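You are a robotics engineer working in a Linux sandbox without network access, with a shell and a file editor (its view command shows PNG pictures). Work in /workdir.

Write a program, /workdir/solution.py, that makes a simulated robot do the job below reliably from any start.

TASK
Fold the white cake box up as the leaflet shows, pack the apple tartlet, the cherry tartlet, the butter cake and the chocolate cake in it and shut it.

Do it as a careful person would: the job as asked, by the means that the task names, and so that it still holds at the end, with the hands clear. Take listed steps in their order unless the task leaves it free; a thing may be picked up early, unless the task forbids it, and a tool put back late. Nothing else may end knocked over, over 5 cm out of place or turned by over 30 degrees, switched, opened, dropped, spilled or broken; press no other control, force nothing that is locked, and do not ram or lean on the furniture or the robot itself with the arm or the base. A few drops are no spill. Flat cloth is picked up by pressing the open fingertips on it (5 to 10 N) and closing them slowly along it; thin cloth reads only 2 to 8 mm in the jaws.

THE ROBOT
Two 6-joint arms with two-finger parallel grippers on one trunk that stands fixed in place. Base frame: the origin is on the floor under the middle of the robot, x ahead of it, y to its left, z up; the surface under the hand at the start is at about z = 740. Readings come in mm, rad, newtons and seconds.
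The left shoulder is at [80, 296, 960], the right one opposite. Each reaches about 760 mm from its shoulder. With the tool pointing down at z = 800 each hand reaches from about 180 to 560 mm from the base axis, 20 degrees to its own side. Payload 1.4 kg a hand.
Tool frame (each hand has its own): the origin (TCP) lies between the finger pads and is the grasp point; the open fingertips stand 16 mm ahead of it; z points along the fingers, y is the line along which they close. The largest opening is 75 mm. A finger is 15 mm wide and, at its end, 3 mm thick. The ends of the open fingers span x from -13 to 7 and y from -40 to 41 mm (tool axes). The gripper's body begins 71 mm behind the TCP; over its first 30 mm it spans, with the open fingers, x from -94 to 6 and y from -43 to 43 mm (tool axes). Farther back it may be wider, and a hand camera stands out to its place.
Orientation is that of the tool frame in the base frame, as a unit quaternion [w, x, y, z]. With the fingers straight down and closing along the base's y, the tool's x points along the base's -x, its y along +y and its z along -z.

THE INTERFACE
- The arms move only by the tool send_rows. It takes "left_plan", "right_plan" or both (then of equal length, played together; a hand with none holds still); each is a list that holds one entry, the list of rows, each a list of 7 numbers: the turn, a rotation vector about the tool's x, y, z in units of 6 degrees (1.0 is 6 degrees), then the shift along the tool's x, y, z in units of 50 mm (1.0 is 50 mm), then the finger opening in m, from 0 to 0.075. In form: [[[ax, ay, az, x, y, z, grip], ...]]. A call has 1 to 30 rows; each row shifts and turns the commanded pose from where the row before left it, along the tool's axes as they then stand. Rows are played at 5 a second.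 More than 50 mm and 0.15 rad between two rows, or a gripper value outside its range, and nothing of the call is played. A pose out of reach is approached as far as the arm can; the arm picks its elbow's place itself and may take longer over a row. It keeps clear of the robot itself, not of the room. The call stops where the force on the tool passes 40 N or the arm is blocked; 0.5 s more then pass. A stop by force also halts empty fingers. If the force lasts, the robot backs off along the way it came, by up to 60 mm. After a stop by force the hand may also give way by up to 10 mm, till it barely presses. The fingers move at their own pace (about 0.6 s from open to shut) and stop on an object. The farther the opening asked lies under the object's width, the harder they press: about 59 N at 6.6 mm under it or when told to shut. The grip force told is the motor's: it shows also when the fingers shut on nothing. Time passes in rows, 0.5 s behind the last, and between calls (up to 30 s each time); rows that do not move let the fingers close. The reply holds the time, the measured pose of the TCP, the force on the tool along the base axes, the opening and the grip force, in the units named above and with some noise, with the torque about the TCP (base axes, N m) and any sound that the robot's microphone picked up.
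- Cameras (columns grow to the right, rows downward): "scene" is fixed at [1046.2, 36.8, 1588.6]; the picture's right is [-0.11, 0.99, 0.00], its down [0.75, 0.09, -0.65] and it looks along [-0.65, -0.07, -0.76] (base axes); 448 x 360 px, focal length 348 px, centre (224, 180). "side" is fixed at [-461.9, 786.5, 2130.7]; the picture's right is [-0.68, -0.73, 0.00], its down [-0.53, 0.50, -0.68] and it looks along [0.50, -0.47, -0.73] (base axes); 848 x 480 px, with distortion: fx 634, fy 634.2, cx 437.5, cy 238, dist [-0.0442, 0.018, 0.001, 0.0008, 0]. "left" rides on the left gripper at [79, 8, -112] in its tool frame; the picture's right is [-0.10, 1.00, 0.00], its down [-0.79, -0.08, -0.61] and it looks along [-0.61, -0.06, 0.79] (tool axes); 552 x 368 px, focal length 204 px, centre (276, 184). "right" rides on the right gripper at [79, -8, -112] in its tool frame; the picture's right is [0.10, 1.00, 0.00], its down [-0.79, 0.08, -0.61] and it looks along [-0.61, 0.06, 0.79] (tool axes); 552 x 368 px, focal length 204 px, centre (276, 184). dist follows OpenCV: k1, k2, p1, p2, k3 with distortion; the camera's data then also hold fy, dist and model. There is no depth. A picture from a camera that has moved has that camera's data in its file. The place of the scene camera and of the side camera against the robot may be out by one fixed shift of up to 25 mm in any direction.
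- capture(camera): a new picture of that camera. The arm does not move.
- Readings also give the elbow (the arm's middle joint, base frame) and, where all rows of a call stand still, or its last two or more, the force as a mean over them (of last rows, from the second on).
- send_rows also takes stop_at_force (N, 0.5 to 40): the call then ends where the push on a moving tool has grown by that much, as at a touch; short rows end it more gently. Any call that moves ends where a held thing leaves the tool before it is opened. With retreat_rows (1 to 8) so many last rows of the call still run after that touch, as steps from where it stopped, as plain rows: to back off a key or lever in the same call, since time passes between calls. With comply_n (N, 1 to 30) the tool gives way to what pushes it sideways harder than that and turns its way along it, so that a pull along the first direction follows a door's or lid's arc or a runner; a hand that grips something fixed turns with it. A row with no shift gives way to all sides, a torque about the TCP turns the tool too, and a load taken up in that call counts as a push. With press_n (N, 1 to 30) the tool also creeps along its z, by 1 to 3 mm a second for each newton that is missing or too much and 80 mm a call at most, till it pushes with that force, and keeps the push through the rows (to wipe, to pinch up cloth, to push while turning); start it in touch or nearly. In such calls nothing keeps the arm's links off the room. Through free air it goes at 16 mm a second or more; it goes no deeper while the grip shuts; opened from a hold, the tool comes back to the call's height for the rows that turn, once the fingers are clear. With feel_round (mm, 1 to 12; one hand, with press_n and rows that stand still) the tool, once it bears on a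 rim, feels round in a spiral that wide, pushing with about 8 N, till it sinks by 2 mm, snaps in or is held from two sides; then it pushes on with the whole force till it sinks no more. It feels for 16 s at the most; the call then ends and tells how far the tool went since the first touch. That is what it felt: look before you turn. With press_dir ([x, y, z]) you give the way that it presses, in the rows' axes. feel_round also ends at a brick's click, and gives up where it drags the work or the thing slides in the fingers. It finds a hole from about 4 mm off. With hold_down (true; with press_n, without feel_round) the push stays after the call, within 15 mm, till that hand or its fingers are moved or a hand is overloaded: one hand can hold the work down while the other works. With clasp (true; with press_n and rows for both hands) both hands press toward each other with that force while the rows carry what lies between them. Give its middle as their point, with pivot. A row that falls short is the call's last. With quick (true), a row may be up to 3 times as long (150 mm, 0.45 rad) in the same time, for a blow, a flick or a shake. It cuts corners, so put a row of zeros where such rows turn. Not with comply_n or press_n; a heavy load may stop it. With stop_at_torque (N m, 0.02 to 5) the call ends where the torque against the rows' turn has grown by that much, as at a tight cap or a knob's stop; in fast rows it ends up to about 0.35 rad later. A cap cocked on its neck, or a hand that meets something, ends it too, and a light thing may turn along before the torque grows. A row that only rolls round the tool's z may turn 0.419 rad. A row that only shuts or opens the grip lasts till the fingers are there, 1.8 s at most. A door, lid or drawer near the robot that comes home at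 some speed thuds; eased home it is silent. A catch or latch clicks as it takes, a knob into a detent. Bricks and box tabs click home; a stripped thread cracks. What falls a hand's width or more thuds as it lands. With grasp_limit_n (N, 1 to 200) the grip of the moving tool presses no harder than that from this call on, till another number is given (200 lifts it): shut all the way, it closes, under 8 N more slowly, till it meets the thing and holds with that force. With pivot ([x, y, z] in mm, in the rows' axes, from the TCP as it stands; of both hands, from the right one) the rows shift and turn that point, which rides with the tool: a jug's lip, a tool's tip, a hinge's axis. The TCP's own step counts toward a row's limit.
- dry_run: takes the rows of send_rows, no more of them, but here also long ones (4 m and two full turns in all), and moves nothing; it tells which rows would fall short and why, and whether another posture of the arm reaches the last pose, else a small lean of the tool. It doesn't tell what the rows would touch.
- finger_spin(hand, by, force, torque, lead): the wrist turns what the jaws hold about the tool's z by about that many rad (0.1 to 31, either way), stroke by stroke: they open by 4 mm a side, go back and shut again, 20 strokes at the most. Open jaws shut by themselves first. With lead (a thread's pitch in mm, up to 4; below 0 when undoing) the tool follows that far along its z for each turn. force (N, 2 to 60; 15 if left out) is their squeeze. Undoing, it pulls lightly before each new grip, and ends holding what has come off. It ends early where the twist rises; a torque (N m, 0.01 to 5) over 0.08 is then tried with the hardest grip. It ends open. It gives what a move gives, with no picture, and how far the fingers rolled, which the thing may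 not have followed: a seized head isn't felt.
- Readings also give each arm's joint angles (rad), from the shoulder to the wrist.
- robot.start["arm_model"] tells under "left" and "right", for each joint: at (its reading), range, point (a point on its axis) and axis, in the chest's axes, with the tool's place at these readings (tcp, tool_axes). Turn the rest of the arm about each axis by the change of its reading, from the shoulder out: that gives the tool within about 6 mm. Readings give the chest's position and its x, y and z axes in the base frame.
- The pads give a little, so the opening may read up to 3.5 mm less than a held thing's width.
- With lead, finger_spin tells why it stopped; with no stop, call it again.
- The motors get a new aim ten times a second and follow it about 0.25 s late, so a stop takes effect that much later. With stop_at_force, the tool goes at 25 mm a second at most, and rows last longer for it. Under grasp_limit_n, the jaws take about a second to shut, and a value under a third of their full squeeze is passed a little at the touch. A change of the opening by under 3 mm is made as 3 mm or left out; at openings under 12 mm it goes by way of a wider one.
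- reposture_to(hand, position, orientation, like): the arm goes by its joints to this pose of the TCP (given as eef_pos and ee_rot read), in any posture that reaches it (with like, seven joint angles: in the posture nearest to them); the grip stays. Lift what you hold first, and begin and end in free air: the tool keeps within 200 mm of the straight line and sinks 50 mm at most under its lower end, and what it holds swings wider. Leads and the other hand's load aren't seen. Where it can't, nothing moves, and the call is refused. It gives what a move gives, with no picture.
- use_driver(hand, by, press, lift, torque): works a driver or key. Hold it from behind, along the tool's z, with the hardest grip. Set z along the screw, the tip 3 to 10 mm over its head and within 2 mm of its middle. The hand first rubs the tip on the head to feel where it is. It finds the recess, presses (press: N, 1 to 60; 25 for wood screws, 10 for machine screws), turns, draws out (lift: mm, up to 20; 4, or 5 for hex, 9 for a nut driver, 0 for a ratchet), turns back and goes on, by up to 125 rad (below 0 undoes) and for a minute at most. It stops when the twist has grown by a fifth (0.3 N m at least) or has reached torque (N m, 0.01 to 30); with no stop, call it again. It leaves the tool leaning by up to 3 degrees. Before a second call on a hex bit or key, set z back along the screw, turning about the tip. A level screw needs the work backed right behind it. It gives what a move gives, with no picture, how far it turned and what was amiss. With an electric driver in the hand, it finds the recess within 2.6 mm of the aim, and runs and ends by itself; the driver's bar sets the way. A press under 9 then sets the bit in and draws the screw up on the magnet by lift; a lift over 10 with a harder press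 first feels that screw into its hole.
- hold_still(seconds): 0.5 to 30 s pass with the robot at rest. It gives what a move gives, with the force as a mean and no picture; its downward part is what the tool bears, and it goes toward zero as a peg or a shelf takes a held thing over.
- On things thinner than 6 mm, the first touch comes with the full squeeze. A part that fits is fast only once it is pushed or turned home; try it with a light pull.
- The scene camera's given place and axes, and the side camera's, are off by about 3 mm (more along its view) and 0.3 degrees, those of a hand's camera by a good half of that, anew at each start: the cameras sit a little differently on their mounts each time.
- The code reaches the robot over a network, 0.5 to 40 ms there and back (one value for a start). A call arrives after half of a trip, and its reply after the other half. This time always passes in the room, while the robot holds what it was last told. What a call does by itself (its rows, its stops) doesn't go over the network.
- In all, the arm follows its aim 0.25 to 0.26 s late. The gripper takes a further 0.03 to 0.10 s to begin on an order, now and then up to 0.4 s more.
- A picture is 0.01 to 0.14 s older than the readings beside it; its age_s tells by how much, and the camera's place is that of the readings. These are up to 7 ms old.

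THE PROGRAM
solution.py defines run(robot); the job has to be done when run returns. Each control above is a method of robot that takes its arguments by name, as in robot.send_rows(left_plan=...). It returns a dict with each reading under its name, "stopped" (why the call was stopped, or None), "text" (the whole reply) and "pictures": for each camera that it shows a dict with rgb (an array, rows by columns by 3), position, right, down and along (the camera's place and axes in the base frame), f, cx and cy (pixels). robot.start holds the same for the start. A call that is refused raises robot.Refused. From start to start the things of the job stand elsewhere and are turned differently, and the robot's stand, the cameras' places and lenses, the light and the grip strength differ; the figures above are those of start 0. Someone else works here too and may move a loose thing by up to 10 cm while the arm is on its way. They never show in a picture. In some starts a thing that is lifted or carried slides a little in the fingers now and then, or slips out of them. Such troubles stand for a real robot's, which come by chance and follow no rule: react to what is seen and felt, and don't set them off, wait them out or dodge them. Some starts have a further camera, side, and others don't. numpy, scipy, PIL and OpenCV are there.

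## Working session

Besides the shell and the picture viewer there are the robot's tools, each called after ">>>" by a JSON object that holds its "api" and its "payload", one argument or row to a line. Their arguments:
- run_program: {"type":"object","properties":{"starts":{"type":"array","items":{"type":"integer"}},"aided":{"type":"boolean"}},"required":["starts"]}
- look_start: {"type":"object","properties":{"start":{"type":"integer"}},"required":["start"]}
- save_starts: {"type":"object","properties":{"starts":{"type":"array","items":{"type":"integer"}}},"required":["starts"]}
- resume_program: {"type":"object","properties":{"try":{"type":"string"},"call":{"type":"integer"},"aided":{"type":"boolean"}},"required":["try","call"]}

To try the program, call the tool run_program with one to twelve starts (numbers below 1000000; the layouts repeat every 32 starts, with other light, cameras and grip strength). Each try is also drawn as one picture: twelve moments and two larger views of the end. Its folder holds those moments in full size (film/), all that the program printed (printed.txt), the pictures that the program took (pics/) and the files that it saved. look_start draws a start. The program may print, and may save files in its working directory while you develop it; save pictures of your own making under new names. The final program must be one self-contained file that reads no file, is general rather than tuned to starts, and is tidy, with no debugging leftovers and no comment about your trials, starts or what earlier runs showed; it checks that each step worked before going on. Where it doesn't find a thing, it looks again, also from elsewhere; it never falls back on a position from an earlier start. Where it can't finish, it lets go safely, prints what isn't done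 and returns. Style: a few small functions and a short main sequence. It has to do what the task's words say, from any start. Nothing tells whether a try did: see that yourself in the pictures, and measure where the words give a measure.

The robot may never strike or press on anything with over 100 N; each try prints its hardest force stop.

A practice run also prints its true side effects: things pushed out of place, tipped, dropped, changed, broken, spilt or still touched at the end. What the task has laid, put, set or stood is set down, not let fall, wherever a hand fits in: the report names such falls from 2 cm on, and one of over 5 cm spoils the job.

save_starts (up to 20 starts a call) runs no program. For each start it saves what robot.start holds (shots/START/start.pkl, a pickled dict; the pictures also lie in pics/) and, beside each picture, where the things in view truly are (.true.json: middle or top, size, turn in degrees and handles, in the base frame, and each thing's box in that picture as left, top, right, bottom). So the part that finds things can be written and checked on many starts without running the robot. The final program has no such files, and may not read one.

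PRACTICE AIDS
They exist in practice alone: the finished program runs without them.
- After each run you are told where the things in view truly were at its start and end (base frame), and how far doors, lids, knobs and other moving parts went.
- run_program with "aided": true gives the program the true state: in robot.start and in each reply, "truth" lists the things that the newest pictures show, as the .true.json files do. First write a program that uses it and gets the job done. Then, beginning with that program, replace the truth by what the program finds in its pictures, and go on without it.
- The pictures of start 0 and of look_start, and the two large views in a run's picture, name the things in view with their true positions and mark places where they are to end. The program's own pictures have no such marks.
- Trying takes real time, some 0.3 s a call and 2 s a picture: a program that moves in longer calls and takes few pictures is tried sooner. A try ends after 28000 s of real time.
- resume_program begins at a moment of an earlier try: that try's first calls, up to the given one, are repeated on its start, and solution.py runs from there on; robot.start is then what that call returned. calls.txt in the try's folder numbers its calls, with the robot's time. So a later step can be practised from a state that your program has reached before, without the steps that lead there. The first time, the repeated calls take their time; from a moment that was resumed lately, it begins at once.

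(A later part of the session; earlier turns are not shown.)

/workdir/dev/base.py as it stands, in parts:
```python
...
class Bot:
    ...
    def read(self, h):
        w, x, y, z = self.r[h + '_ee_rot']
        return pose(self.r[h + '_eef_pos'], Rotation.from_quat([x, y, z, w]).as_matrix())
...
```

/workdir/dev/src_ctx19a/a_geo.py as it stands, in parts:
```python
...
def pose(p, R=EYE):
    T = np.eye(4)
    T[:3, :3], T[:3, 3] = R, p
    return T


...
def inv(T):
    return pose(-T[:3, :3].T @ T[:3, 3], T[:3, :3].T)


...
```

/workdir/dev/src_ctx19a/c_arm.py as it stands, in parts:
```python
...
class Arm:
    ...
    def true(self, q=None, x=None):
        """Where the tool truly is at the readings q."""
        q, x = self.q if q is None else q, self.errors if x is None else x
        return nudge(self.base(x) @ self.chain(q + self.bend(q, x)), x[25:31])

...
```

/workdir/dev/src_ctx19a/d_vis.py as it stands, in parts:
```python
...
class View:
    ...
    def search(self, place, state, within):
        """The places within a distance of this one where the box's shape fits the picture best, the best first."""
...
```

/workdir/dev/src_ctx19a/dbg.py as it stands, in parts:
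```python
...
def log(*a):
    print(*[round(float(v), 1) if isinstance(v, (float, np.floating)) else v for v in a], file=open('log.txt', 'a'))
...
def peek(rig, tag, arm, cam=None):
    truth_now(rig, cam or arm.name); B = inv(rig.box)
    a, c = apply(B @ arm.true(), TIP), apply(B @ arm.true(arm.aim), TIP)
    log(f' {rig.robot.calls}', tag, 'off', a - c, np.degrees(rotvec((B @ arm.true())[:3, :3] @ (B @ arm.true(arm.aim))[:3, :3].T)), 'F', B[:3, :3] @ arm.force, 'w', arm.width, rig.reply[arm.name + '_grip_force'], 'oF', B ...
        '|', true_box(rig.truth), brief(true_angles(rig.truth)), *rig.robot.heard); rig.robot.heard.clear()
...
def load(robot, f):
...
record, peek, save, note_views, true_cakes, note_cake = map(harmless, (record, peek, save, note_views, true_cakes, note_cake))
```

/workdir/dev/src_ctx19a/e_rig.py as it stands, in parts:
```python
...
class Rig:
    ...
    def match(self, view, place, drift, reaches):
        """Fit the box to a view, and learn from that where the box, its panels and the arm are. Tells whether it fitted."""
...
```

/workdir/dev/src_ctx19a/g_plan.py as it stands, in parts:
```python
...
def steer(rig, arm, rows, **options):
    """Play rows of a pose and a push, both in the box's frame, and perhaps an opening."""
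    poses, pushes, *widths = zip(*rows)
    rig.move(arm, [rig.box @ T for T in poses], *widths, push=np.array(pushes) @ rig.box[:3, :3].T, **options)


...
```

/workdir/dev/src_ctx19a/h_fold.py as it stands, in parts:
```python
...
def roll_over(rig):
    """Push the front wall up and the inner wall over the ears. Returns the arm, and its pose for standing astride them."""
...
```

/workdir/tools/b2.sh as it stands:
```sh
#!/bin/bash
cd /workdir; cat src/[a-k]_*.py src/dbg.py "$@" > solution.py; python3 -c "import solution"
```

View /workdir/view/out.png

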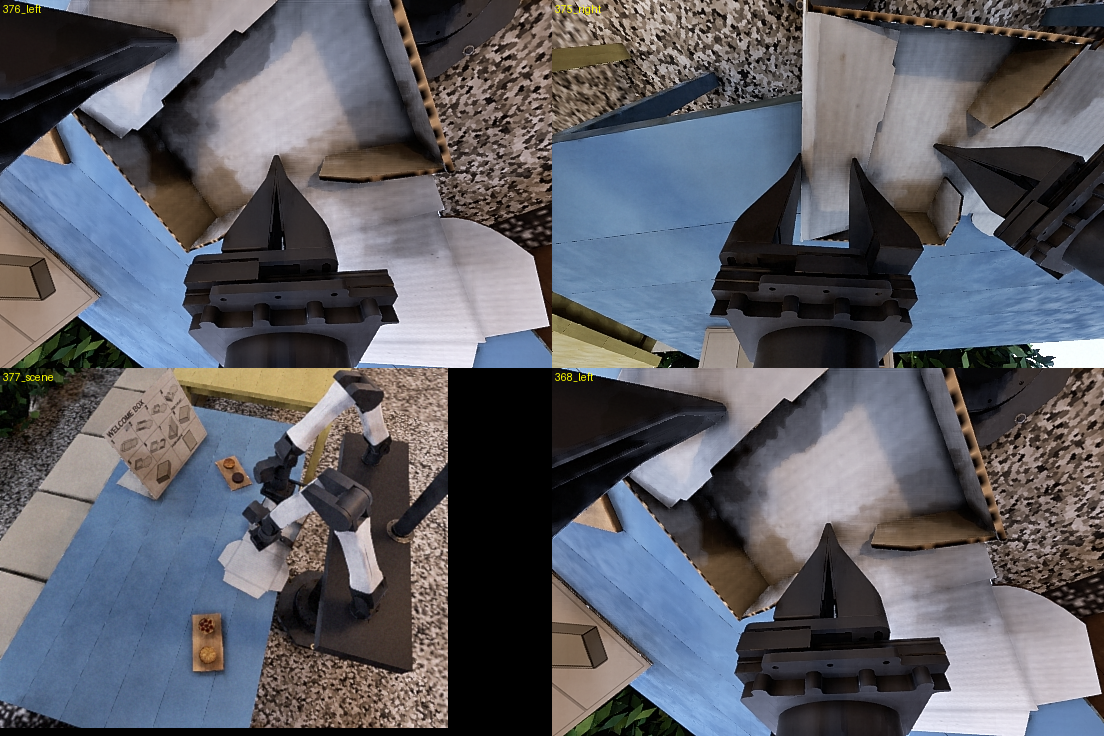

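```bash
cd /workdir; cat > tools/rolls.py <<'E'
import sys, glob, re
for f in sorted(g for n in sys.argv[1:] for g in glob.glob(f'/workdir/runs/{n}_*/log.txt')):
    L = open(f).read().split('\n')
    for i, l in enumerate(L):
        if ' rolled off' in l:
            b = [x for x in L[:i] if ' behind off' in x][-1]; p = [x for x in L[:i] if x.startswith('plan roll')][-1]
            g = lambda s, k: (re.search(rf'\b{k}=([-\d.]+)', s) or [0, '-'])[1]
            off = lambda s: re.search(r'off \[([^]]*)\]', s)[1].split(); F = lambda s: re.search(r' F \[([^]]*)\]', s)[1].split()
            print(f.split('/')[3][:3], f.split('/')[3][9:].ljust(5), re.sub(r'np.float64|[()\']', '', p[25:]).ljust(24), 'pre', *[g(b, k).rjust(5) for k in ('ls', 'rs', 'lfe', 'rfe', 'fro', 'top', 'inn')], '| off', *[v.rjust(5) for v in off(l)], 'Fz', F(l)[2].rjust(4), '|', *[g(l, k).rjust(5) for k in ('fro', 'top', 'inn', 'lfe', 'rfe')])
E
python3 tools/rolls.py 057 058 059 066 073
```

```text
057 112   over right, 7.5 left, 3.2 pre  82.2  83.4  90.6  90.3  21.8     -     - | off   2.7    2.   7.2 Fz  13. |  91.1  80.3  22.4 106.5 106.5
057 145   over right, 3.8 left, 5.7 pre  83.2  80.7  89.5     -  21.3     -     - | off   2.9   5.4   9.3 Fz 11.6 |  91.4  70.6  26.6 111.1 111.1
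057 178   over right, 3.8 left, 3.4 pre  80.5  81.4     -  90.6  18.0     -     - | off    3.   3.3   3.7 Fz 10.3 |  84.3  91.8  14.9 101.1 101.1
057 178   over right, 10.0 left, 3.0 pre  80.5  81.4  88.9  88.9  51.1  56.8  35.0 | off   3.2    3.   8.7 Fz  2.7 |  91.6  49.0  33.4 103.6 100.1
057 178   over right, 10.0 left, 3.1 pre  80.5  78.2  87.5  78.7  41.6  40.6  53.9 | off   1.9   5.9   7.1 Fz  1.2 |  90.1  36.8  50.6  94.4 104.7
057 178   over right, 10.0 left, 3.2 pre  80.6  81.4  87.7  87.7  51.5  19.2  63.4 | off   3.7   3.9   5.7 Fz  0.3 |  91.0  22.0  63.3  93.5  93.9
057 178   over right, 10.0 left, 3.3 pre  79.9  65.2  89.6  73.7  51.2  13.8  28.6 | off   -1.   6.2   5.1 Fz  1.5 |  89.3  15.2  28.7  90.3  96.9
057 178   over right, 10.0 left, 1.0 pre  79.7  65.2  89.8  73.7  51.1  13.5  28.3 | off    2. -35.7 -19.4 Fz   2. |  25.8  24.7  42.4  89.8  73.7
057 211   over right, 3.8 left, 1.0 pre  80.6  84.9  90.8     -  20.3     -     - | off   0.9   0.2   -2. Fz  7.3 |  85.9  91.8  24.3  94.5  93.6
057 245   over right, 0.0 left, 4.0 pre  81.2  81.8  90.4     -  19.4     -     - | off   1.6  -0.8   1.8 Fz  8.2 |  87.6  91.2  15.4 100.4  98.9
057 278   over right, 3.8 left, 1.1 pre  81.7  82.4  89.3     -  19.2     -     - | off   0.9   3.3  -0.6 Fz  8.1 |  89.6  86.3  23.3 100.9 101.4
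057 314   over left, 0.0 right, 1.0 pre  84.8  85.1  90.2  90.7  20.6     -     - | off  -3.4   1.4   -0. Fz  5.5 |  85.9  93.9  16.3  90.3  90.4
057 348   over left, 10.0 right, 4.8 pre  78.1  81.5  89.6  91.4  22.2     -     - | off  -1.6   9.5  20.5 Fz 15.8 |  94.9  50.8  28.3 121.0 123.9
057 348   over left, 0.0 right, 1.0 pre  80.4  81.5  88.7  88.4  54.0  44.0  31.8 | off  -5.1 -33.7 -13.7 Fz  1.2 |  29.0  43.8  31.8  86.1  88.4
057 348   over left, 0.0 right, 1.0 pre  87.1  81.3  83.5  88.4  23.1  47.1  28.2 | off  -1.7 -48.1  -14. Fz  0.5 |  13.6  47.2  28.3  84.0  88.4
057 383   over left, 10.0 right, 1.0 pre  79.7  85.8  90.9  87.9  22.7     -     - | off   1.8  -7.1  -5.3 Fz  4.4 |  87.1  60.3  74.8  89.2  89.2
057 383   over left, 10.0 right, 4.5 pre  79.7  85.8  88.1  88.1  51.3  33.3  71.4 | off   2.5   2.9   5.7 Fz  0.3 |  90.6  29.8  65.6  94.6  91.1
057 383   over left, 10.0 right, 4.5 pre  79.9  85.7  86.4  86.4  51.7  10.8  71.7 | off   1.6   2.2   5.8 Fz  2.3 |  90.6  12.4  71.5  91.8  91.0
057 383   over left, 10.0 right, 1.0 pre  63.9  85.3  73.9  88.3  51.5  14.6  42.8 | off   -1.  20.1  25.7 Fz 22.9 |  94.1  23.1  70.0 131.4 135.1
057 383   over right, 10.0 left, 1.0 pre  79.9  83.1  91.7  88.7  53.7  14.6  57.0 | off   8.3  -2.7  -1.7 Fz  4.7 |  88.9  39.0 108.8  89.4  89.4
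057 386   over right, 0.0 left, 1.0 pre  82.4  81.1  91.0  87.2  22.0     -     - | off   0.9    3.   0.6 Fz  8.4 |  90.1  85.3  21.7 103.5 102.6
057 386   over right, 3.8 left, 1.0 pre  88.9  88.8  89.6  89.6  89.5  80.1  98.9 | off   1.8   0.5   0.5 Fz  0.4 |  89.5  80.1  98.9  89.6  89.6
057 46    over left, 10.0 right, 5.7 pre  82.1  80.8  86.1  87.8  21.9     -     - | off  -2.5   5.5  12.3 Fz 14.7 |  91.4  61.6  32.5 110.7 110.9
057 46    over right, 10.0 left, 1.8 pre  82.2  80.8  87.0  88.1  52.0  40.5  66.1 | off   1.5   3.6   3.9 Fz  1.2 |  91.1  35.6  62.2  95.4  94.9
057 46    over right, 10.0 left, 1.8 pre  82.2  80.8  87.0  87.2  52.0  13.4  66.1 | off    2.   4.7    3. Fz  1.8 |  90.8  16.2  66.0  93.1  92.6
057 46    over right, 10.0 left, 1.8 pre  82.0  79.1  86.6  79.5  49.9  14.6  33.1 | off  -1.4   4.6   4.3 Fz  1.3 |  90.4  15.2  33.4  91.3  91.9
057 79    over right, 0.0 left, 5.2 pre  81.3  81.9  90.7  87.5  20.9     -     - | off  -0.1   1.4  -0.5 Fz  9.9 |  88.5  84.8  23.7 102.7 100.5
057 79    over right, 3.8 left, 5.2 pre  88.6  88.7  89.7  89.6  89.5  79.1  99.8 | off   0.6  -1.2   0.5 Fz -0.2 |  89.5  79.1  99.9  89.8  89.6
058 453   over left, 0.0 right, 4.8 pre  82.2  86.1     -  90.5  18.1     -     - | off  -0.7  -1.3  -2.5 Fz  5.7 |  84.9  90.3  25.7  89.4  89.3
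058 527   over right, 7.5 left, 1.0 pre  83.5  83.4     -  87.8  22.7     -     - | off  -3.6  -3.6  -6.9 Fz  3.1 |  86.7  75.6  55.5  89.3  89.3
058 562   over right, 3.8 left, 1.0 pre  84.2  84.4  89.7     -  21.6     -     - | off  -1.2  -6.7 -12.3 Fz  3.5 |  87.6  92.4  41.7  90.7  90.9
058 596   over right, 3.8 left, 1.9 pre  83.5  88.3  90.2     -  21.1     -     - | off   2.9  -1.3  -4.2 Fz  3.4 |  87.2  95.3  25.8  89.5  89.4
058 629   over right, 0.0 left, 1.0 pre  83.6  83.8  91.1  90.1  20.0     -     - | off   2.3  -3.3  -0.9 Fz  5.2 |  86.2  92.1  25.6  91.1  90.8
058 696   over right, 3.8 left, 4.4 pre  82.1  84.4  90.3  87.5  22.7     -     - | off   1.9  -1.9  -4.2 Fz  3.8 |  85.0  86.8  35.7  90.2  89.3
058 729   over left, 0.0 right, 2.2 pre  84.6  86.3  90.4  89.2  18.9     -     - | off  -0.7   0.2  -3.3 Fz   5. |  85.5  91.4  24.4  89.7  89.3
058 764   over right, 3.8 left, 5.4 pre  85.2  84.9  87.8  90.3  19.9     -     - | off   2.1   1.7  -1.6 Fz  6.1 |  83.3  88.3  26.2  89.2  89.2
058 799   over left, 3.8 right, 1.0 pre  80.2  90.9  90.4  88.0  22.2     -     - | off   -1.  -4.7  -8.1 Fz  4.4 |  87.9  97.5  32.0  90.3  89.7
059 1021  over left, 0.0 right, 1.0 pre  82.9  84.5  88.6  90.8  19.5     -     - | off  -1.1   1.3  -3.6 Fz  4.6 |  83.8  87.9  28.5  89.3  90.7
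059 1054  over right, 7.5 left, 8.3 pre  84.0  88.0  89.1  91.0  20.9     -     - | off   2.4  -3.7  -8.9 Fz  4.4 |  87.8  97.4  31.0  89.5  90.1
059 1092  over left, 3.8 right, 5.1 pre  86.3  83.3  90.9     -  20.5     -     - | off  -1.6    1.  -4.5 Fz   5. |  85.7  90.5  28.5  89.4  89.4
059 1127  over right, 3.8 left, 6.0 pre  83.3  90.9     -  87.9  20.0     -     - | off  -1.8   0.1  -4.7 Fz  4.3 |  85.2  89.2  30.4  89.3  89.4
059 416   over right, 7.5 left, 6.1 pre  79.9  84.2  89.2  88.8  22.4     -     - | off   2.7   0.8   5.6 Fz 11.8 |  91.1  84.3  21.9 104.5 104.5
059 494   over right, 7.5 left, 6.0 pre  83.3  84.4  87.1  91.4  23.3     -     - | off  -2.9  -2.3  -1.5 Fz  5.2 |  84.3  87.7  30.6  90.0  91.4
059 663   over right, 0.0 left, 4.9 pre  81.8  84.3  91.1  87.3  20.1     -     - | off   1.9   0.5   -1. Fz  6.1 |  82.8  87.5  27.3  90.9  89.2
059 885   over right, 0.0 left, 4.0 pre  79.5  84.0  90.6  87.5  19.9     -     - | off   1.9  -1.7   -3. Fz  6.1 |  87.2  94.0  25.9  92.9  91.5
059 901   over right, 0.0 left, 4.8 pre  80.5  87.4  90.4  91.4  22.4     -     - | off   0.6   4.4  -2.1 Fz  4.4 |  85.3  91.8  22.0  90.6  89.3
059 943   over right, 7.5 left, 6.0 pre  84.6  84.6  90.4  87.4  22.5     -     - | off  -1.8  -7.9  -11. Fz  4.6 |  88.1  97.3  39.9  89.9  89.9
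059 987   over right, 3.8 left, 10.1 pre  84.2  84.0  90.5  90.8  17.0     -     - | off   1.5   1.7   1.8 Fz  6.4 |  80.2  90.0  19.2  89.0  89.0
066 1153  over right, 3.8 left, 6.0 pre  84.6  86.1  90.5  90.2  18.9     -     - | off  -0.7   0.8  -2.9 Fz  4.9 |  85.2  88.9  31.2  89.3  89.3
066 1190  over right, 0.0 left, 1.0 pre  83.6  83.0  90.7  87.5  20.0     -     - | off   1.2  -1.4  -6.1 Fz  4.6 |  84.5  84.1  39.4  89.2  89.2
066 1224  over right, 3.8 left, 6.0 pre  83.9  82.5     -  90.3  19.7     -     - | off   1.7  -0.3   -4. Fz  3.9 |  83.9  86.1  33.3  89.3  89.7
066 1224  over right, 3.8 left, 9.2 pre  88.3  88.3  89.6  89.6  89.7  69.7 108.2 | off   1.1   1.5  -8.5 Fz  3.5 |  90.7  51.1  71.0  93.9  93.9
066 1257  over right, 0.0 left, 8.9 pre  86.1  81.9     -  90.0  21.1   8.7     - | off   3.8   0.6  -1.8 Fz  6.1 |  83.4  89.0  25.4 -44.7  89.2
066 1290  over right, 3.8 left, 9.9 pre  82.7  85.2     -  90.4  17.7     -     - | off  -0.7  -0.1  -0.1 Fz  6.2 |  84.1  88.4  28.2  90.5  90.4
066 1323  over left, 0.0 right, 9.9 pre  83.7  86.5  90.4  87.2  19.2     -     - | off  -0.1   0.4  -1.6 Fz  5.5 |  85.1  91.8  21.4  89.8  89.3
066 1356  over left, 3.8 right, 6.0 pre  85.5  85.9  87.6     -  18.8     -     - | off   1.1  -1.4  -4.9 Fz  4.6 |  85.6  89.7  30.8  89.3  89.4
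066 1389  over right, 0.0 left, 3.5 pre  84.1  82.4  91.2     -  21.5     -     - | off   2.2  -2.6  -1.7 Fz  5.6 |  86.8  93.8  21.8  94.1  93.4
066 1447  over right, 3.8 left, 6.0 pre  83.2  91.0  90.6  88.2  21.9     -     - | off   -1.  -4.6   -6. Fz  5.6 |  89.0  98.0  27.6  91.7  89.6
066 1493  over right, 0.0 left, 4.1 pre  83.4  82.8  90.9  87.6  19.0     -     - | off   1.3  -2.7  -1.6 Fz   6. |  86.9  93.6  23.9  93.4  92.2
066 1522  over right, 7.5 left, 6.0 pre  83.0  84.7  90.1  88.1  22.5     -     - | off  -0.6  -4.8   -3. Fz  5.5 |  84.5  86.1  35.2  90.0  89.3
073 1257  over right, 3.8 left, 6.5 pre  83.5  82.8     -  90.2  22.1     -     - | off   0.1  -0.9   0.9 Fz  7.9 |  90.1  85.8  26.0  93.6 100.6
073 1602  over right, 0.0 left, 1.0 pre  78.7  83.9  90.9  90.6  21.5     -     - | off   3.3   0.5   4.2 Fz 10.5 |  90.8  85.5  18.1 105.7 105.7
073 1602  over right, 0.0 left, 1.0 pre  83.7  81.9  89.2  89.2  42.2  42.2  18.4 | off  -1.5 -27.6 -11.9 Fz  0.6 |  39.7  49.6  21.4  89.2  89.2
073 1602  over right, 3.8 left, 8.4 pre  83.7  79.4  89.2  89.2  51.0  45.7  21.4 | off   0.1   2.4   6.9 Fz 10.7 |  91.4  39.4  61.3 101.4  99.2
073 1648  over right, 0.0 left, 10.1 pre  86.0  86.1  89.5     -  20.6     -     - | off  -1.3  -2.4  -6.5 Fz  2.8 |  87.6  96.7  27.6  90.0  90.0
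073 1681  over right, 0.0 left, 10.2 pre  85.1  86.5  87.5  90.3  21.3     -     - | off   1.5  -5.6  -5.1 Fz  5.3 |  88.7  97.8  26.1  91.0  91.3
073 1715  over right, 3.8 left, 10.1 pre  83.1  83.6  90.9  90.9  18.3     -     - | off   1.6  -0.2  -0.9 Fz  6.7 |  82.7  86.3  29.8  90.7  90.6
073 1748  over right, 3.8 left, 6.0 pre  81.9  84.2  90.6  87.9  20.7     -     - | off   0.9    2.   8.5 Fz 11.3 |  91.3  53.2  45.4 105.3 105.2
073 1782  over right, 3.8 left, 4.7 pre  86.1  88.9  87.7  90.4  21.1     -     - | off   1.7   3.9  -3.9 Fz  3.1 |  87.4  97.0  20.0  90.0  89.8
073 1816  over right, 7.5 left, 1.0 pre  80.7  83.6  90.7  90.2  20.2     -     - | off    3.   2.4   0.8 Fz  8.2 |  87.3  89.3  22.6  98.1  97.4
073 1849  over right, 7.5 left, 6.0 pre  90.6  85.9  90.5  89.1  18.8     -     - | off  -0.4    1.  -5.1 Fz  4.4 |  86.0  90.7  29.6  90.5  89.4
073 1882  over left, 0.0 right, 1.0 pre  84.0  85.5  90.7  90.6  20.1     -     - | off  -6.6  -0.1  -1.9 Fz  5.6 |  86.7  94.2  18.6  92.3  91.5
073 1916  over right, 3.8 left, 6.1 pre  88.1  83.8  90.2  91.3  21.1     -     - | off  -0.5  -1.7  -4.7 Fz  4.6 |  87.0  93.2  29.1  89.4  91.3
073 1951  over right, 7.5 left, 6.0 pre  85.1  87.3  91.1  90.9  22.2     -     - | off   0.4   1.4  -3.3 Fz  4.8 |  85.9  91.6  26.0  89.8  89.4
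```

```bash
cd /workdir; grep -H "passed its limit\|blocked" runs/0{4,5,6,7}*/log.txt | sed -E 's/\(the readings.*//' | cut -c1-170; for r in 057_start112 057_start145 057_start46 059_start416 073_start1816; do grep -A4 " rolled off" runs/$r/log.txt | head -5| sed -E 's/oF \[[^]]*\] \| \[[^]]*\]//; s/[lr]be=[-0-9.]* //g' | cut -c1-170; echo; done
```

```text
runs/046_start20/log.txt:STOP stopped in row 5 (left hand): the force on the tool passed its limit at 40 N 
runs/048_start11/log.txt:STOP stopped in row 13 (left hand): the arm was blocked (hand on something outside); the commanded pose is now the measured one
runs/048_start11/log.txt:STOP stopped in row 13 (left hand): the arm was blocked (hand on something outside); the commanded pose is now the measured one
runs/048_start11/log.txt:STOP stopped in row 13 (left hand): the arm was blocked (hand on something outside); the commanded pose is now the measured one
runs/048_start11/log.txt:STOP stopped in row 13 (left hand): the arm was blocked (hand on something outside); the commanded pose is now the measured one
runs/048_start11/log.txt:STOP stopped in row 13 (left hand): the arm was blocked (hand on something outside); the commanded pose is now the measured one
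runs/052_start4/log.txt:STOP stopped in row 2 (right hand): the force on the tool passed its limit at 66 N 
runs/053_start7/log.txt:STOP stopped in row 8 (right hand): the force on the tool passed its limit at 47 N 
runs/057_start178/log.txt:STOP stopped in row 13 (right hand): the force on the tool passed its limit at 46 N 
runs/057_start245/log.txt:STOP stopped in row 6 (left hand): the force on the tool passed its limit at 40 N 
runs/057_start383/log.txt:STOP stopped in row 8 (right hand): the force on the tool passed its limit at 43 N 
runs/057_start383/log.txt:STOP stopped in row 8 (right hand): the force on the tool passed its limit at 50 N 
runs/057_start383/log.txt:STOP stopped in row 14 (left hand): the force on the tool passed its limit at 41 N 
runs/057_start386/log.txt:STOP stopped in row 12 (right hand): the force on the tool passed its limit at 40 N 
runs/058_start453/log.txt:STOP stopped in row 4 (left hand): the arm was blocked (hand on something outside); the commanded pose is now the measured one
runs/058_start696/log.txt:STOP stopped in row 6 (right hand): the force on the tool passed its limit at 40 N 
runs/059_start901/log.txt:STOP stopped in row 3 (left hand): the arm was blocked (hand on something outside); the commanded pose is now the measured one
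runs/066_start1323/log.txt:STOP stopped in row 3 (right hand): the arm was blocked (hand on something outside); the commanded pose is now the measured one
runs/066_start1323/log.txt:STOP stopped in row 3 (right hand): the arm was blocked (hand on something outside); the commanded pose is now the measured one
runs/073_start1602/log.txt:STOP stopped in row 15 (right hand): the force on the tool passed its limit at 167 N 
runs/074_start1602/log.txt:STOP stopped in row 3 (right hand): the force on the tool passed its limit at 184 N 
 258 rolled off [2.7 2.  7.2] [ 0.5 -0.5 -0.1] F [ 1.9  3.5 13. ] w 49.0 0.9  fro=91.1 inn=22.4 lfe=106.5 ls=90.8 rfe=106.5 rs=90.9 top=80.3
 260 down off [ 2.5  3.3 -1.9] [ 0.8 -0.2  0. ] F [ 2.3 -1.6  7.5] w 35.9 0.1  fro=90.0 inn=51.2 lfe=91.5 ls=90.2 rfe=91.5 rs=90.2 top=96.7
 262 squeezed off [ 4.2  5.7 -0. ] [ 1.5 -1.   0.7] F [ 0.2  0.4 -0.4] w 8.6 51.7  fro=89.9 inn=108.5 lfe=89.6 ls=88.4 rfe=89.6 rs=88.4 top=71.7
 267 seated off [ 3.  -3.4 -3.8] [-0.5 -0.6  0.3] F [0.9 0.5 0.4] w 8.8 26.7  fro=90.0 inn=108.1 lfe=89.6 ls=88.4 rfe=89.6 rs=88.4 top=72.1
 270 seated off [ 2.1 -4.7 -3.3] [-0.6 -0.6  0.4] F [0.5 0.3 0.1] w 8.8 24.2  fro=90.0 inn=107.6 lfe=89.6 ls=88.4 rfe=89.6 rs=88.4 top=72.6

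 302 rolled off [2.9 5.4 9.3] [ 1.1 -0.7 -0.3] F [-0.6  0.8 11.6] w 48.7 1.2  fro=91.4 inn=26.6 lfe=111.1 ls=88.6 rfe=111.1 rs=88.6 top=70.6
 304 down off [ 1.4  4.1 32.1] [ 0.8 -0.4 -0.3] F [-0.5 -6.  20.9] w 36.0 0.8  fro=91.1 inn=42.1 lfe=104.0 ls=91.7 rfe=104.1 rs=91.8 top=73.1
 306 squeezed off [ 2.9  7.7 18.4] [ 1.4 -0.8 -0. ] F [-1.  -4.2 10.3] w 16.8 52.8  fro=90.5 inn=76.5 lfe=91.3 ls=89.0 rfe=91.4 rs=89.0 top=85.0
 311 seated off [2.9 2.5 0.7] [ 0.8 -0.6  0.3] F [-0.6  0.3 -0.6] w 12.5 8.9  fro=89.5 inn=104.5 lfe=89.8 ls=88.2 rfe=89.8 rs=88.2 top=70.2
 314 seated off [ 2.  -2.   1.5] [-0.2 -0.5  0.4] F [-0.5  0.4 -0.2] w 8.9 22.0  fro=89.9 inn=107.5 lfe=89.6 ls=88.5 rfe=89.6 rs=88.5 top=72.7

 264 rolled off [-2.5  5.5 12.3] [ 1.1 -0.2  0.1] F [-3.   0.7 14.7] w 48.3 0.2  fro=91.4 inn=32.5 lfe=110.7 ls=85.8 rfe=110.9 rs=85.8 top=61.6
 266 down off [ 0.2  5.  -4. ] [ 1.2 -0.3 -0.8] F [-0.8  0.   4. ] w 35.9 1.1  fro=88.5 inn=69.1 lfe=90.3 ls=88.1 rfe=90.2 rs=88.1 top=77.6
 268 squeezed off [-0.9  6.4 -3.5] [ 1.2  0.1 -0.5] F [-0.2  0.8 -3. ] w 8.7 29.6  fro=89.9 inn=108.7 lfe=89.6 ls=88.4 rfe=89.6 rs=88.4 top=71.5
 273 seated off [-3.1 -3.4 -3.7] [-0.8  1.1 -0.4] F [-0.1  1.2 -0.1] w 9.2 9.5  fro=90.0 inn=110.0 lfe=89.6 ls=88.4 rfe=89.6 rs=88.4 top=70.1
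 276 seated off [-3.2 -5.8 -5.1] [-1.1  1.  -0.5] F [-0.3 -0.  -0.2] w 9.2 8.0  fro=90.0 inn=110.9 lfe=89.6 ls=88.3 rfe=89.6 rs=88.3 top=69.1

 289 rolled off [2.7 0.8 5.6] [ 0.3 -0.6  0.5] F [ 0.4  1.4 11.8] w 48.6 0.4  fro=91.1 inn=21.9 lfe=104.5 ls=91.7 rfe=104.5 rs=91.7 top=84.3
 291 down off [ 1.8  1.9 30. ] [ 0.1  0.9 -0.4] F [ 4.1 -7.5 15.4] w 36.2 2.2  fro=90.9 inn=44.6 lfe=100.9 ls=91.7 rfe=100.9 rs=91.7 top=75.9
 293 squeezed off [-1.5  5.4 18.4] [1.  1.3 0.2] F [ 3.  -5.   8.8] w 16.6 54.3  fro=90.6 inn=80.8 lfe=92.4 ls=90.5 rfe=92.4 rs=90.6 top=82.1
 295 down off [ 8.3  1.  -1.5] [ 0.6 -1.9  0.4] F [ 1.9 -4.3  9.1] w 35.8 1.8  fro=87.4 inn=64.9 lfe=89.4 ls=88.9 rfe=89.4 rs=88.9 top=82.0
 297 squeezed off [5.5 2.1 0.7] [-0.1 -0.7 -0.1] F [0.9 0.3 2.3] w 8.6 38.1  fro=90.3 inn=111.1 lfe=89.8 ls=88.3 rfe=89.8 rs=88.3 top=68.9

 254 rolled off [3.  2.4 0.8] [ 0.3 -1.   0.2] F [0.7 4.1 8.2] w 49.1 1.7  fro=87.3 inn=22.6 lfe=98.1 ls=91.7 rfe=97.4 rs=91.6 top=89.3
 256 down off [ 3.2 -3.2 -2.2] [-0.7 -1.1  0.2] F [ 0.2 -1.8  5.5] w 36.2 0.0  fro=90.3 inn=59.0 lfe=91.2 ls=90.1 rfe=90.6 rs=90.1 top=96.5
 258 squeezed off [ 5.2  3.7 -1.2] [ 0.9 -1.4  0.5] F [-0.3 -0.   0.8] w 8.7 36.9  fro=90.1 inn=109.3 lfe=89.7 ls=88.4 rfe=89.7 rs=88.4 top=70.9
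 263 seated off [ 3.  -2.7 -2.5] [-0.4 -0.9  0.6] F [-0.  -1.6  0.5] w 8.7 33.9  fro=90.0 inn=108.0 lfe=89.6 ls=88.5 rfe=89.6 rs=88.5 top=72.2
 266 seated off [ 2.8 -2.2 -2.1] [-0.2 -0.9  0.5] F [-0.8  1.3  0. ] w 8.8 22.3  fro=90.3 inn=107.4 lfe=89.8 ls=88.5 rfe=89.8 rs=88.5 top=72.9
```

```bash
cd /workdir; cat > tools/sides.py <<'E'
import sys, glob, re
for f in sorted(g for n in sys.argv[1:] for g in glob.glob(f'/workdir/runs/{n}_*/log.txt')):
    L = open(f).read().split('\n'); out = {'ls': [], 'rs': []}; step = ''
    for l in L:
        if l.startswith('STEP'): step = l.split()[1]
        m = re.match(r' \d+ (\w+) (?:[\d.]+ )?off', l)
        if m and (m[1] in ('set', 'folded', 'moved', 'down', 'behind') or (m[1] == 'bent' and step == 'bend')):
            for k in out:
                v = re.search(rf'\b{k}=([-\d.]+)', l)
                v = float(v[1]) if v else 0
                if v > 60 and (not out[k] or abs(out[k][-1][1] - v) > 0.7 or m[1] == 'behind'): out[k].append((m[1][0].upper() if m[1] == 'behind' else m[1][0], v))
            if m[1] == 'behind': break
    print(f.split('/')[3][:3], f.split('/')[3][9:].ljust(5), ' | '.join(' '.join(f'{a}{v:.0f}' for a, v in out[k]).ljust(44) for k in out))
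E
python3 tools/sides.py 059 066 073
```

```text
059 1021  b145 s88 f83 B83                             | b141 s84 B84                                
059 1054  b140 s84 B84                                 | b145 s88 f82 m88 B88                        
059 1059                                               | b145 s90                                    
059 1092  b147 s93 m92 f86 B86                         | b140 s84 f83 f84 m83 d84 m83 B83            
059 1127  b139 s83 B83                                 | b148 s90 f91 B91                            
059 416   b142 s85 f80 B80                             | b143 s86 d84 B84                            
059 494   b140 s83 B83                                 | b142 s85 f80 d84 B84                        
059 663   b142 s85 f82 f81 d82 B82                     | b140 s84 B84                                
059 885   b141 s84 f80 B80                             | b140 s84 B84                                
059 901   b141 s84 f80 B80                             | b144 s87 m88 B87                            
059 943   b141 s84 f79 d85 B85                         | b142 s84 B85                                
059 987   b141 s84 B84                                 | b140 s84 B84                                
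066 1153  b141 s84 B85                                 | b143 s86 f79 m86 B86                        
066 1190  b140 s83 B84                                 | b139 s83 B83                                
066 1224  b140 s83 B84                                 | b138 s82 B82                                
066 1257  b144 s86 m71 d86 B86                         | b70 b138 s82 B82                            
066 1290  b138 s82 B83                                 | b143 s86 f85 f84 f85 B85                    
066 1323  b64 b141 s84 B84                             | b143 s86 B86                                
066 1356  b142 s85 B86                                 | b143 s86 f80 m86 B86                        
066 1389  b140 s84 B84                                 | b138 s82 B82                                
066 1411  b143 s86                                     | b145 s92                                    
066 1447  b144 s87 f83 B83                             | b148 s90 m89 f91 B91                        
066 1493  b140 s83 B83                                 | b139 s82 B83                                
066 1522  b140 s83 B83                                 | b142 s84 B85                                
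073 1257  b143 s86 f84 B84                             | b70 b139 s82 m79 f78 m80 f80 m83 B83        
073 1602  b140 s83 d79 B79                             | b70 b140 s84 B84                            
073 1648  b142 s85 B86                                 | b143 s87 f82 m86 B86                        
073 1681  b142 s84 B85                                 | b143 s87 f85 m86 B86                        
073 1715  b138 s83 B83                                 | b140 s83 B84                                
073 1748  b137 s82 B82                                 | b140 s84 B84                                
073 1782  b142 s86 B86                                 | b145 s88 f84 m89 B89                        
073 1816  b136 s80 B81                                 | b140 s83 B84                                
073 1849  b148 s93 f91 f92 f91 B91                     | b143 s86 B86                                
073 1882  b143 s85 f83 f84 B84                         | b146 s86 m85 B86                            
073 1916  b148 s91 f92 f88 B88                         | b140 s83 B84                                
073 1951  b142 s85 B85                                 | b144 s88 m87 d87 B87                        
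```

```bash
cd /workdir; cat > dev/p1.py <<'E'
def run(robot):
    rig = load(robot, '073_start1602/308')
    arm, home = roll_over(rig)
    height = lambda T: (inv(rig.box) @ T - home)[2, 3]
    for force in (9, 11, 13, 15, 17):
        aim = height(arm.true(arm.aim))
        while True:
            top, aim = aim, max(min(aim, height(arm.true())) - 11, 0)
            steer(rig, arm, [(pose([0, 13, up]) @ home, [0, 2, -force], 36) for up in (top, *np.linspace(top, aim, 5))]); peek(rig, f'F{force} h={height(arm.true()):.1f}', arm)
            if aim == 0 or height(arm.true()) > aim + 6: break
        stuck = height(arm.true()) > 12
        if stuck:
            for ws in ((32, 28), (24, 20), (16, 16)):
                steer(rig, arm, [(pose([0, max(w - 10, 0) / 2, aim]) @ home, [0, 2, -force], w) for w in ws]); peek(rig, f'drawn h={height(arm.true()):.1f}', arm)
            up = height(arm.true()) + 3
            steer(rig, arm, [(pose([0, max(w - 10, 0) / 2, up]) @ home, [0, 2, -f], w) for w, f in ((16, 6), (16, 3), (22, 2), (29, 2), (36, 2), (36, 4))]); peek(rig, f'open h={height(arm.true()):.1f}', arm)
        else:
            steer(rig, arm, [(pose(max(w - 10, 0) / 2 * Y) @ home, [0, 2, -1], w) for w in (36, 32, 28, 24, 20, 16, 12, 8, 4, 0, 0, 0)]); peek(rig, 'squeezed', arm)
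            return
E
tools/b2.sh dev/p1.py
```

```text
(no output)
```

>>> {"api": "resume_program", "payload": {
  "try": "073_start1602",
  "call": 308,
  "aided": true
}}

```text
start 1602: the program ran to its end; ended at 748 s after 27 calls; force stops 0; side effects: cake box is still touched; cake box front is still touched; cake box inner is still touched; picture: runs/075_start1602/film.png
truly, at the start (base frame, mm): white cake box middle [473.0, 197.0, 741.0], turned -70.0 degrees; apple tartlet middle [453.0, 519.0, 757.0], turned -161.0 degrees; white cake box inside top [474.0, 198.0, 743.0], turned -70.0 degrees; cherry tartlet middle [481.0, 438.0, 757.0], turned -121.0 degrees; butter cake middle [591.0, -238.0, 757.0], turned 120.0 degrees; chocolate cake middle [536.0, -172.0, 757.0], turned 160.0 degrees; white cake box left front ear middle [341.0, 266.0, 741.0], turned to -0.0 degrees (shut 90.0, open 0.0); white cake box front wall middle [381.0, 163.0, 741.0], turned to -0.0 degrees (shut 90.0, open 0.0); white cake box wall top middle [356.0, 154.0, 741.0], turned to -0.0 degrees (shut 90.0, open 0.0); white cake box inner wall middle [331.0, 145.0, 741.0], turned to 0.0 degrees (shut 90.0, open 0.0); white cake box left side middle [434.0, 301.0, 741.0], turned to 0.0 degrees (shut 90.0, open 0.0); white cake box left back ear middle [526.0, 334.0, 741.0], turned to 0.0 degrees (shut 90.0, open 0.0); white cake box right front ear middle [417.0, 60.0, 741.0], turned to -0.0 degrees (shut 90.0, open 0.0); white cake box back wall middle [564.0, 231.0, 741.0], turned to -0.0 degrees (shut 90.0, open 0.0); white cake box right side middle [511.0, 94.0, 741.0], turned to 0.0 degrees (shut 90.0, open 0.0); tartlet board middle [467.0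, 478.0, 744.0], turned -161.0 degrees
truly, at the end (base frame, mm): white cake box middle [339.0, 8.0, 742.0], turned -14.0 degrees; apple tartlet middle [453.0, 519.0, 757.0], turned -161.0 degrees; white cake box inside top [340.0, 9.0, 743.0], turned -14.0 degrees; cherry tartlet middle [481.0, 438.0, 757.0], turned -121.0 degrees; butter cake middle [591.0, -238.0, 757.0], turned 120.0 degrees; chocolate cake middle [536.0, -172.0, 757.0], turned 160.0 degrees; white cake box front wall middle [321.0, -64.0, 765.0], turned to 89.9 degrees (shut 90.0, open 0.0); white cake box inner wall middle [323.0, -58.0, 767.0], turned to 107.9 degrees (shut 90.0, open 0.0); white cake box wall top middle [322.0, -61.0, 790.0], turned to 72.3 degrees (shut 90.0, open 0.0); white cake box right front ear middle [378.0, -75.0, 766.0], turned to 89.6 degrees (shut 90.0, open 0.0); white cake box back wall middle [363.0, 102.0, 742.0], turned to -0.2 degrees (shut 90.0, open 0.0); white cake box left front ear middle [266.0, -47.0, 766.0], turned to 89.6 degrees (shut 90.0, open 0.0); white cake box left back ear middle [296.0, 85.0, 766.0], turned to 103.1 degrees (shut 90.0, open 0.0); white cake box right back ear middle [415.0, 60.0, 766.0], turned to 91.4 degrees (shut 90.0, open 0.0); white cake box right side middle [424.0, -14.0, 766.0], turned to 88.4 degrees (shut 90.0, open 0.0); white cake box left side middle [255.0, 29.0, 765.0], turned to 88.4 degrees (shut 90.0, open 0.0)
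truly, parts that move: white cake box left front ear turns from 90 (shut) to 0 (open) degrees: -0 at the start, -0 to 104.8 on the way, 89.6 at the end; white cake box front wall turns from 90 (shut) to 0 (open) degrees: -0 at the start, -0 to 91.9 on the way, 89.9 at the end; white cake box wall top turns from 90 (shut) to 0 (open) degrees: -0 at the start, -0 to 98 on the way, 72.3 at the end; white cake box inner wall turns from 90 (shut) to 0 (open) degrees: 0 at the start, 0 to 107.9 on the way, 107.9 at the end; white cake box left side turns from 90 (shut) to 0 (open) degrees: 0 at the start, 0 to 91.7 on the way, 88.4 at the end; white cake box left back ear turns from 90 (shut) to 0 (open) degrees: 0 at the start, 0 to 103.6 on the way, 103.1 at the end; white cake box right front ear turns from 90 (shut) to 0 (open) degrees: -0 at the start, -0 to 106.6 on the way, 89.6 at the end; white cake box back wall turns from 90 (shut) to 0 (open) degrees: -0 at the start, -0.2 to 0.1 on the way, -0.2 at the end
```

```bash
cd /workdir; sed -E 's/oF \[[^]]*\] \| \[[^]]*\]//; s/[lr]be=[-0-9.]* //g' runs/075_start1602/log.txt | tail -n +5 | cut -c1-190
```

```text
 318 rolled off [3.1 1.4 3.8] [ 0.9 -0.4 -0.6] F [ 0.8  2.8 11.2] w 48.9 0.5  fro=90.2 inn=14.8 lfe=104.7 ls=91.7 rfe=104.5 rs=91.7 top=88.3
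 320 F9 h=36.8 off [ 2.1  0.9 13.9] [ 1.3  0.  -0.5] F [ 0.1 -4.4 16. ] w 37.7 9.9  fro=90.0 inn=17.5 lfe=103.8 ls=91.7 rfe=103.7 rs=91.7 top=87.4
 322 drawn h=36.6 off [ 2.   1.9 13.8] [ 1.  -0.3 -0.3] F [ 0.7 -2.5 15.8] w 30.4 12.1  fro=90.6 inn=32.9 lfe=103.2 ls=91.7 rfe=103.2 rs=91.7 top=79.0
 324 drawn h=30.9 off [ 2.2 -0.6  8. ] [ 0.7 -0.8 -0.2] F [-0.7 -1.9  8.6] w 19.0 3.4  fro=90.6 inn=46.1 lfe=92.6 ls=90.3 rfe=92.6 rs=90.3 top=96.7
STOP stopped in row 2 (right hand): the held thing left the tool; the commanded pose is now the measured one
 327 drawn h=29.7 off [ 1.  -0.4  6.9] [ 0.3 -0.6 -0.1] F [-2.1 -4.3 14.3] w 15.3 8.3  fro=90.6 inn=57.5 lfe=91.7 ls=90.4 rfe=91.7 rs=90.4 top=98.0
 329 open h=31.0 off [ 0.2  0.2 -1.8] [ 0.5 -0.4 -0.3] F [-1.7 -2.9  2.2] w 35.9 0.9  fro=90.6 inn=40.2 lfe=93.5 ls=88.3 rfe=93.5 rs=88.3 top=80.1
 331 F11 h=5.1 off [  2.3  -0.5 -14.9] [-0.2 -1.1 -0.3] F [ 0.3 -2.1  3.3] w 36.4 2.2  fro=89.2 inn=48.6 lfe=91.0 ls=90.0 rfe=91.0 rs=90.0 top=95.3
 333 F11 h=-0.9 off [ 2.3 -0.6 -0.9] [-0.2 -1.1 -0.3] F [-0.3 -2.3 13.5] w 36.1 1.2  fro=88.2 inn=48.5 lfe=89.8 ls=89.8 rfe=89.8 rs=89.8 top=95.4
 335 squeezed off [2.9 8.5 0.3] [ 1.7 -0.9 -0.2] F [ 1.4  1.8 -0.4] w 8.6 29.1  fro=89.9 inn=107.9 lfe=89.6 ls=88.4 rfe=89.6 rs=88.4 top=72.3
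```

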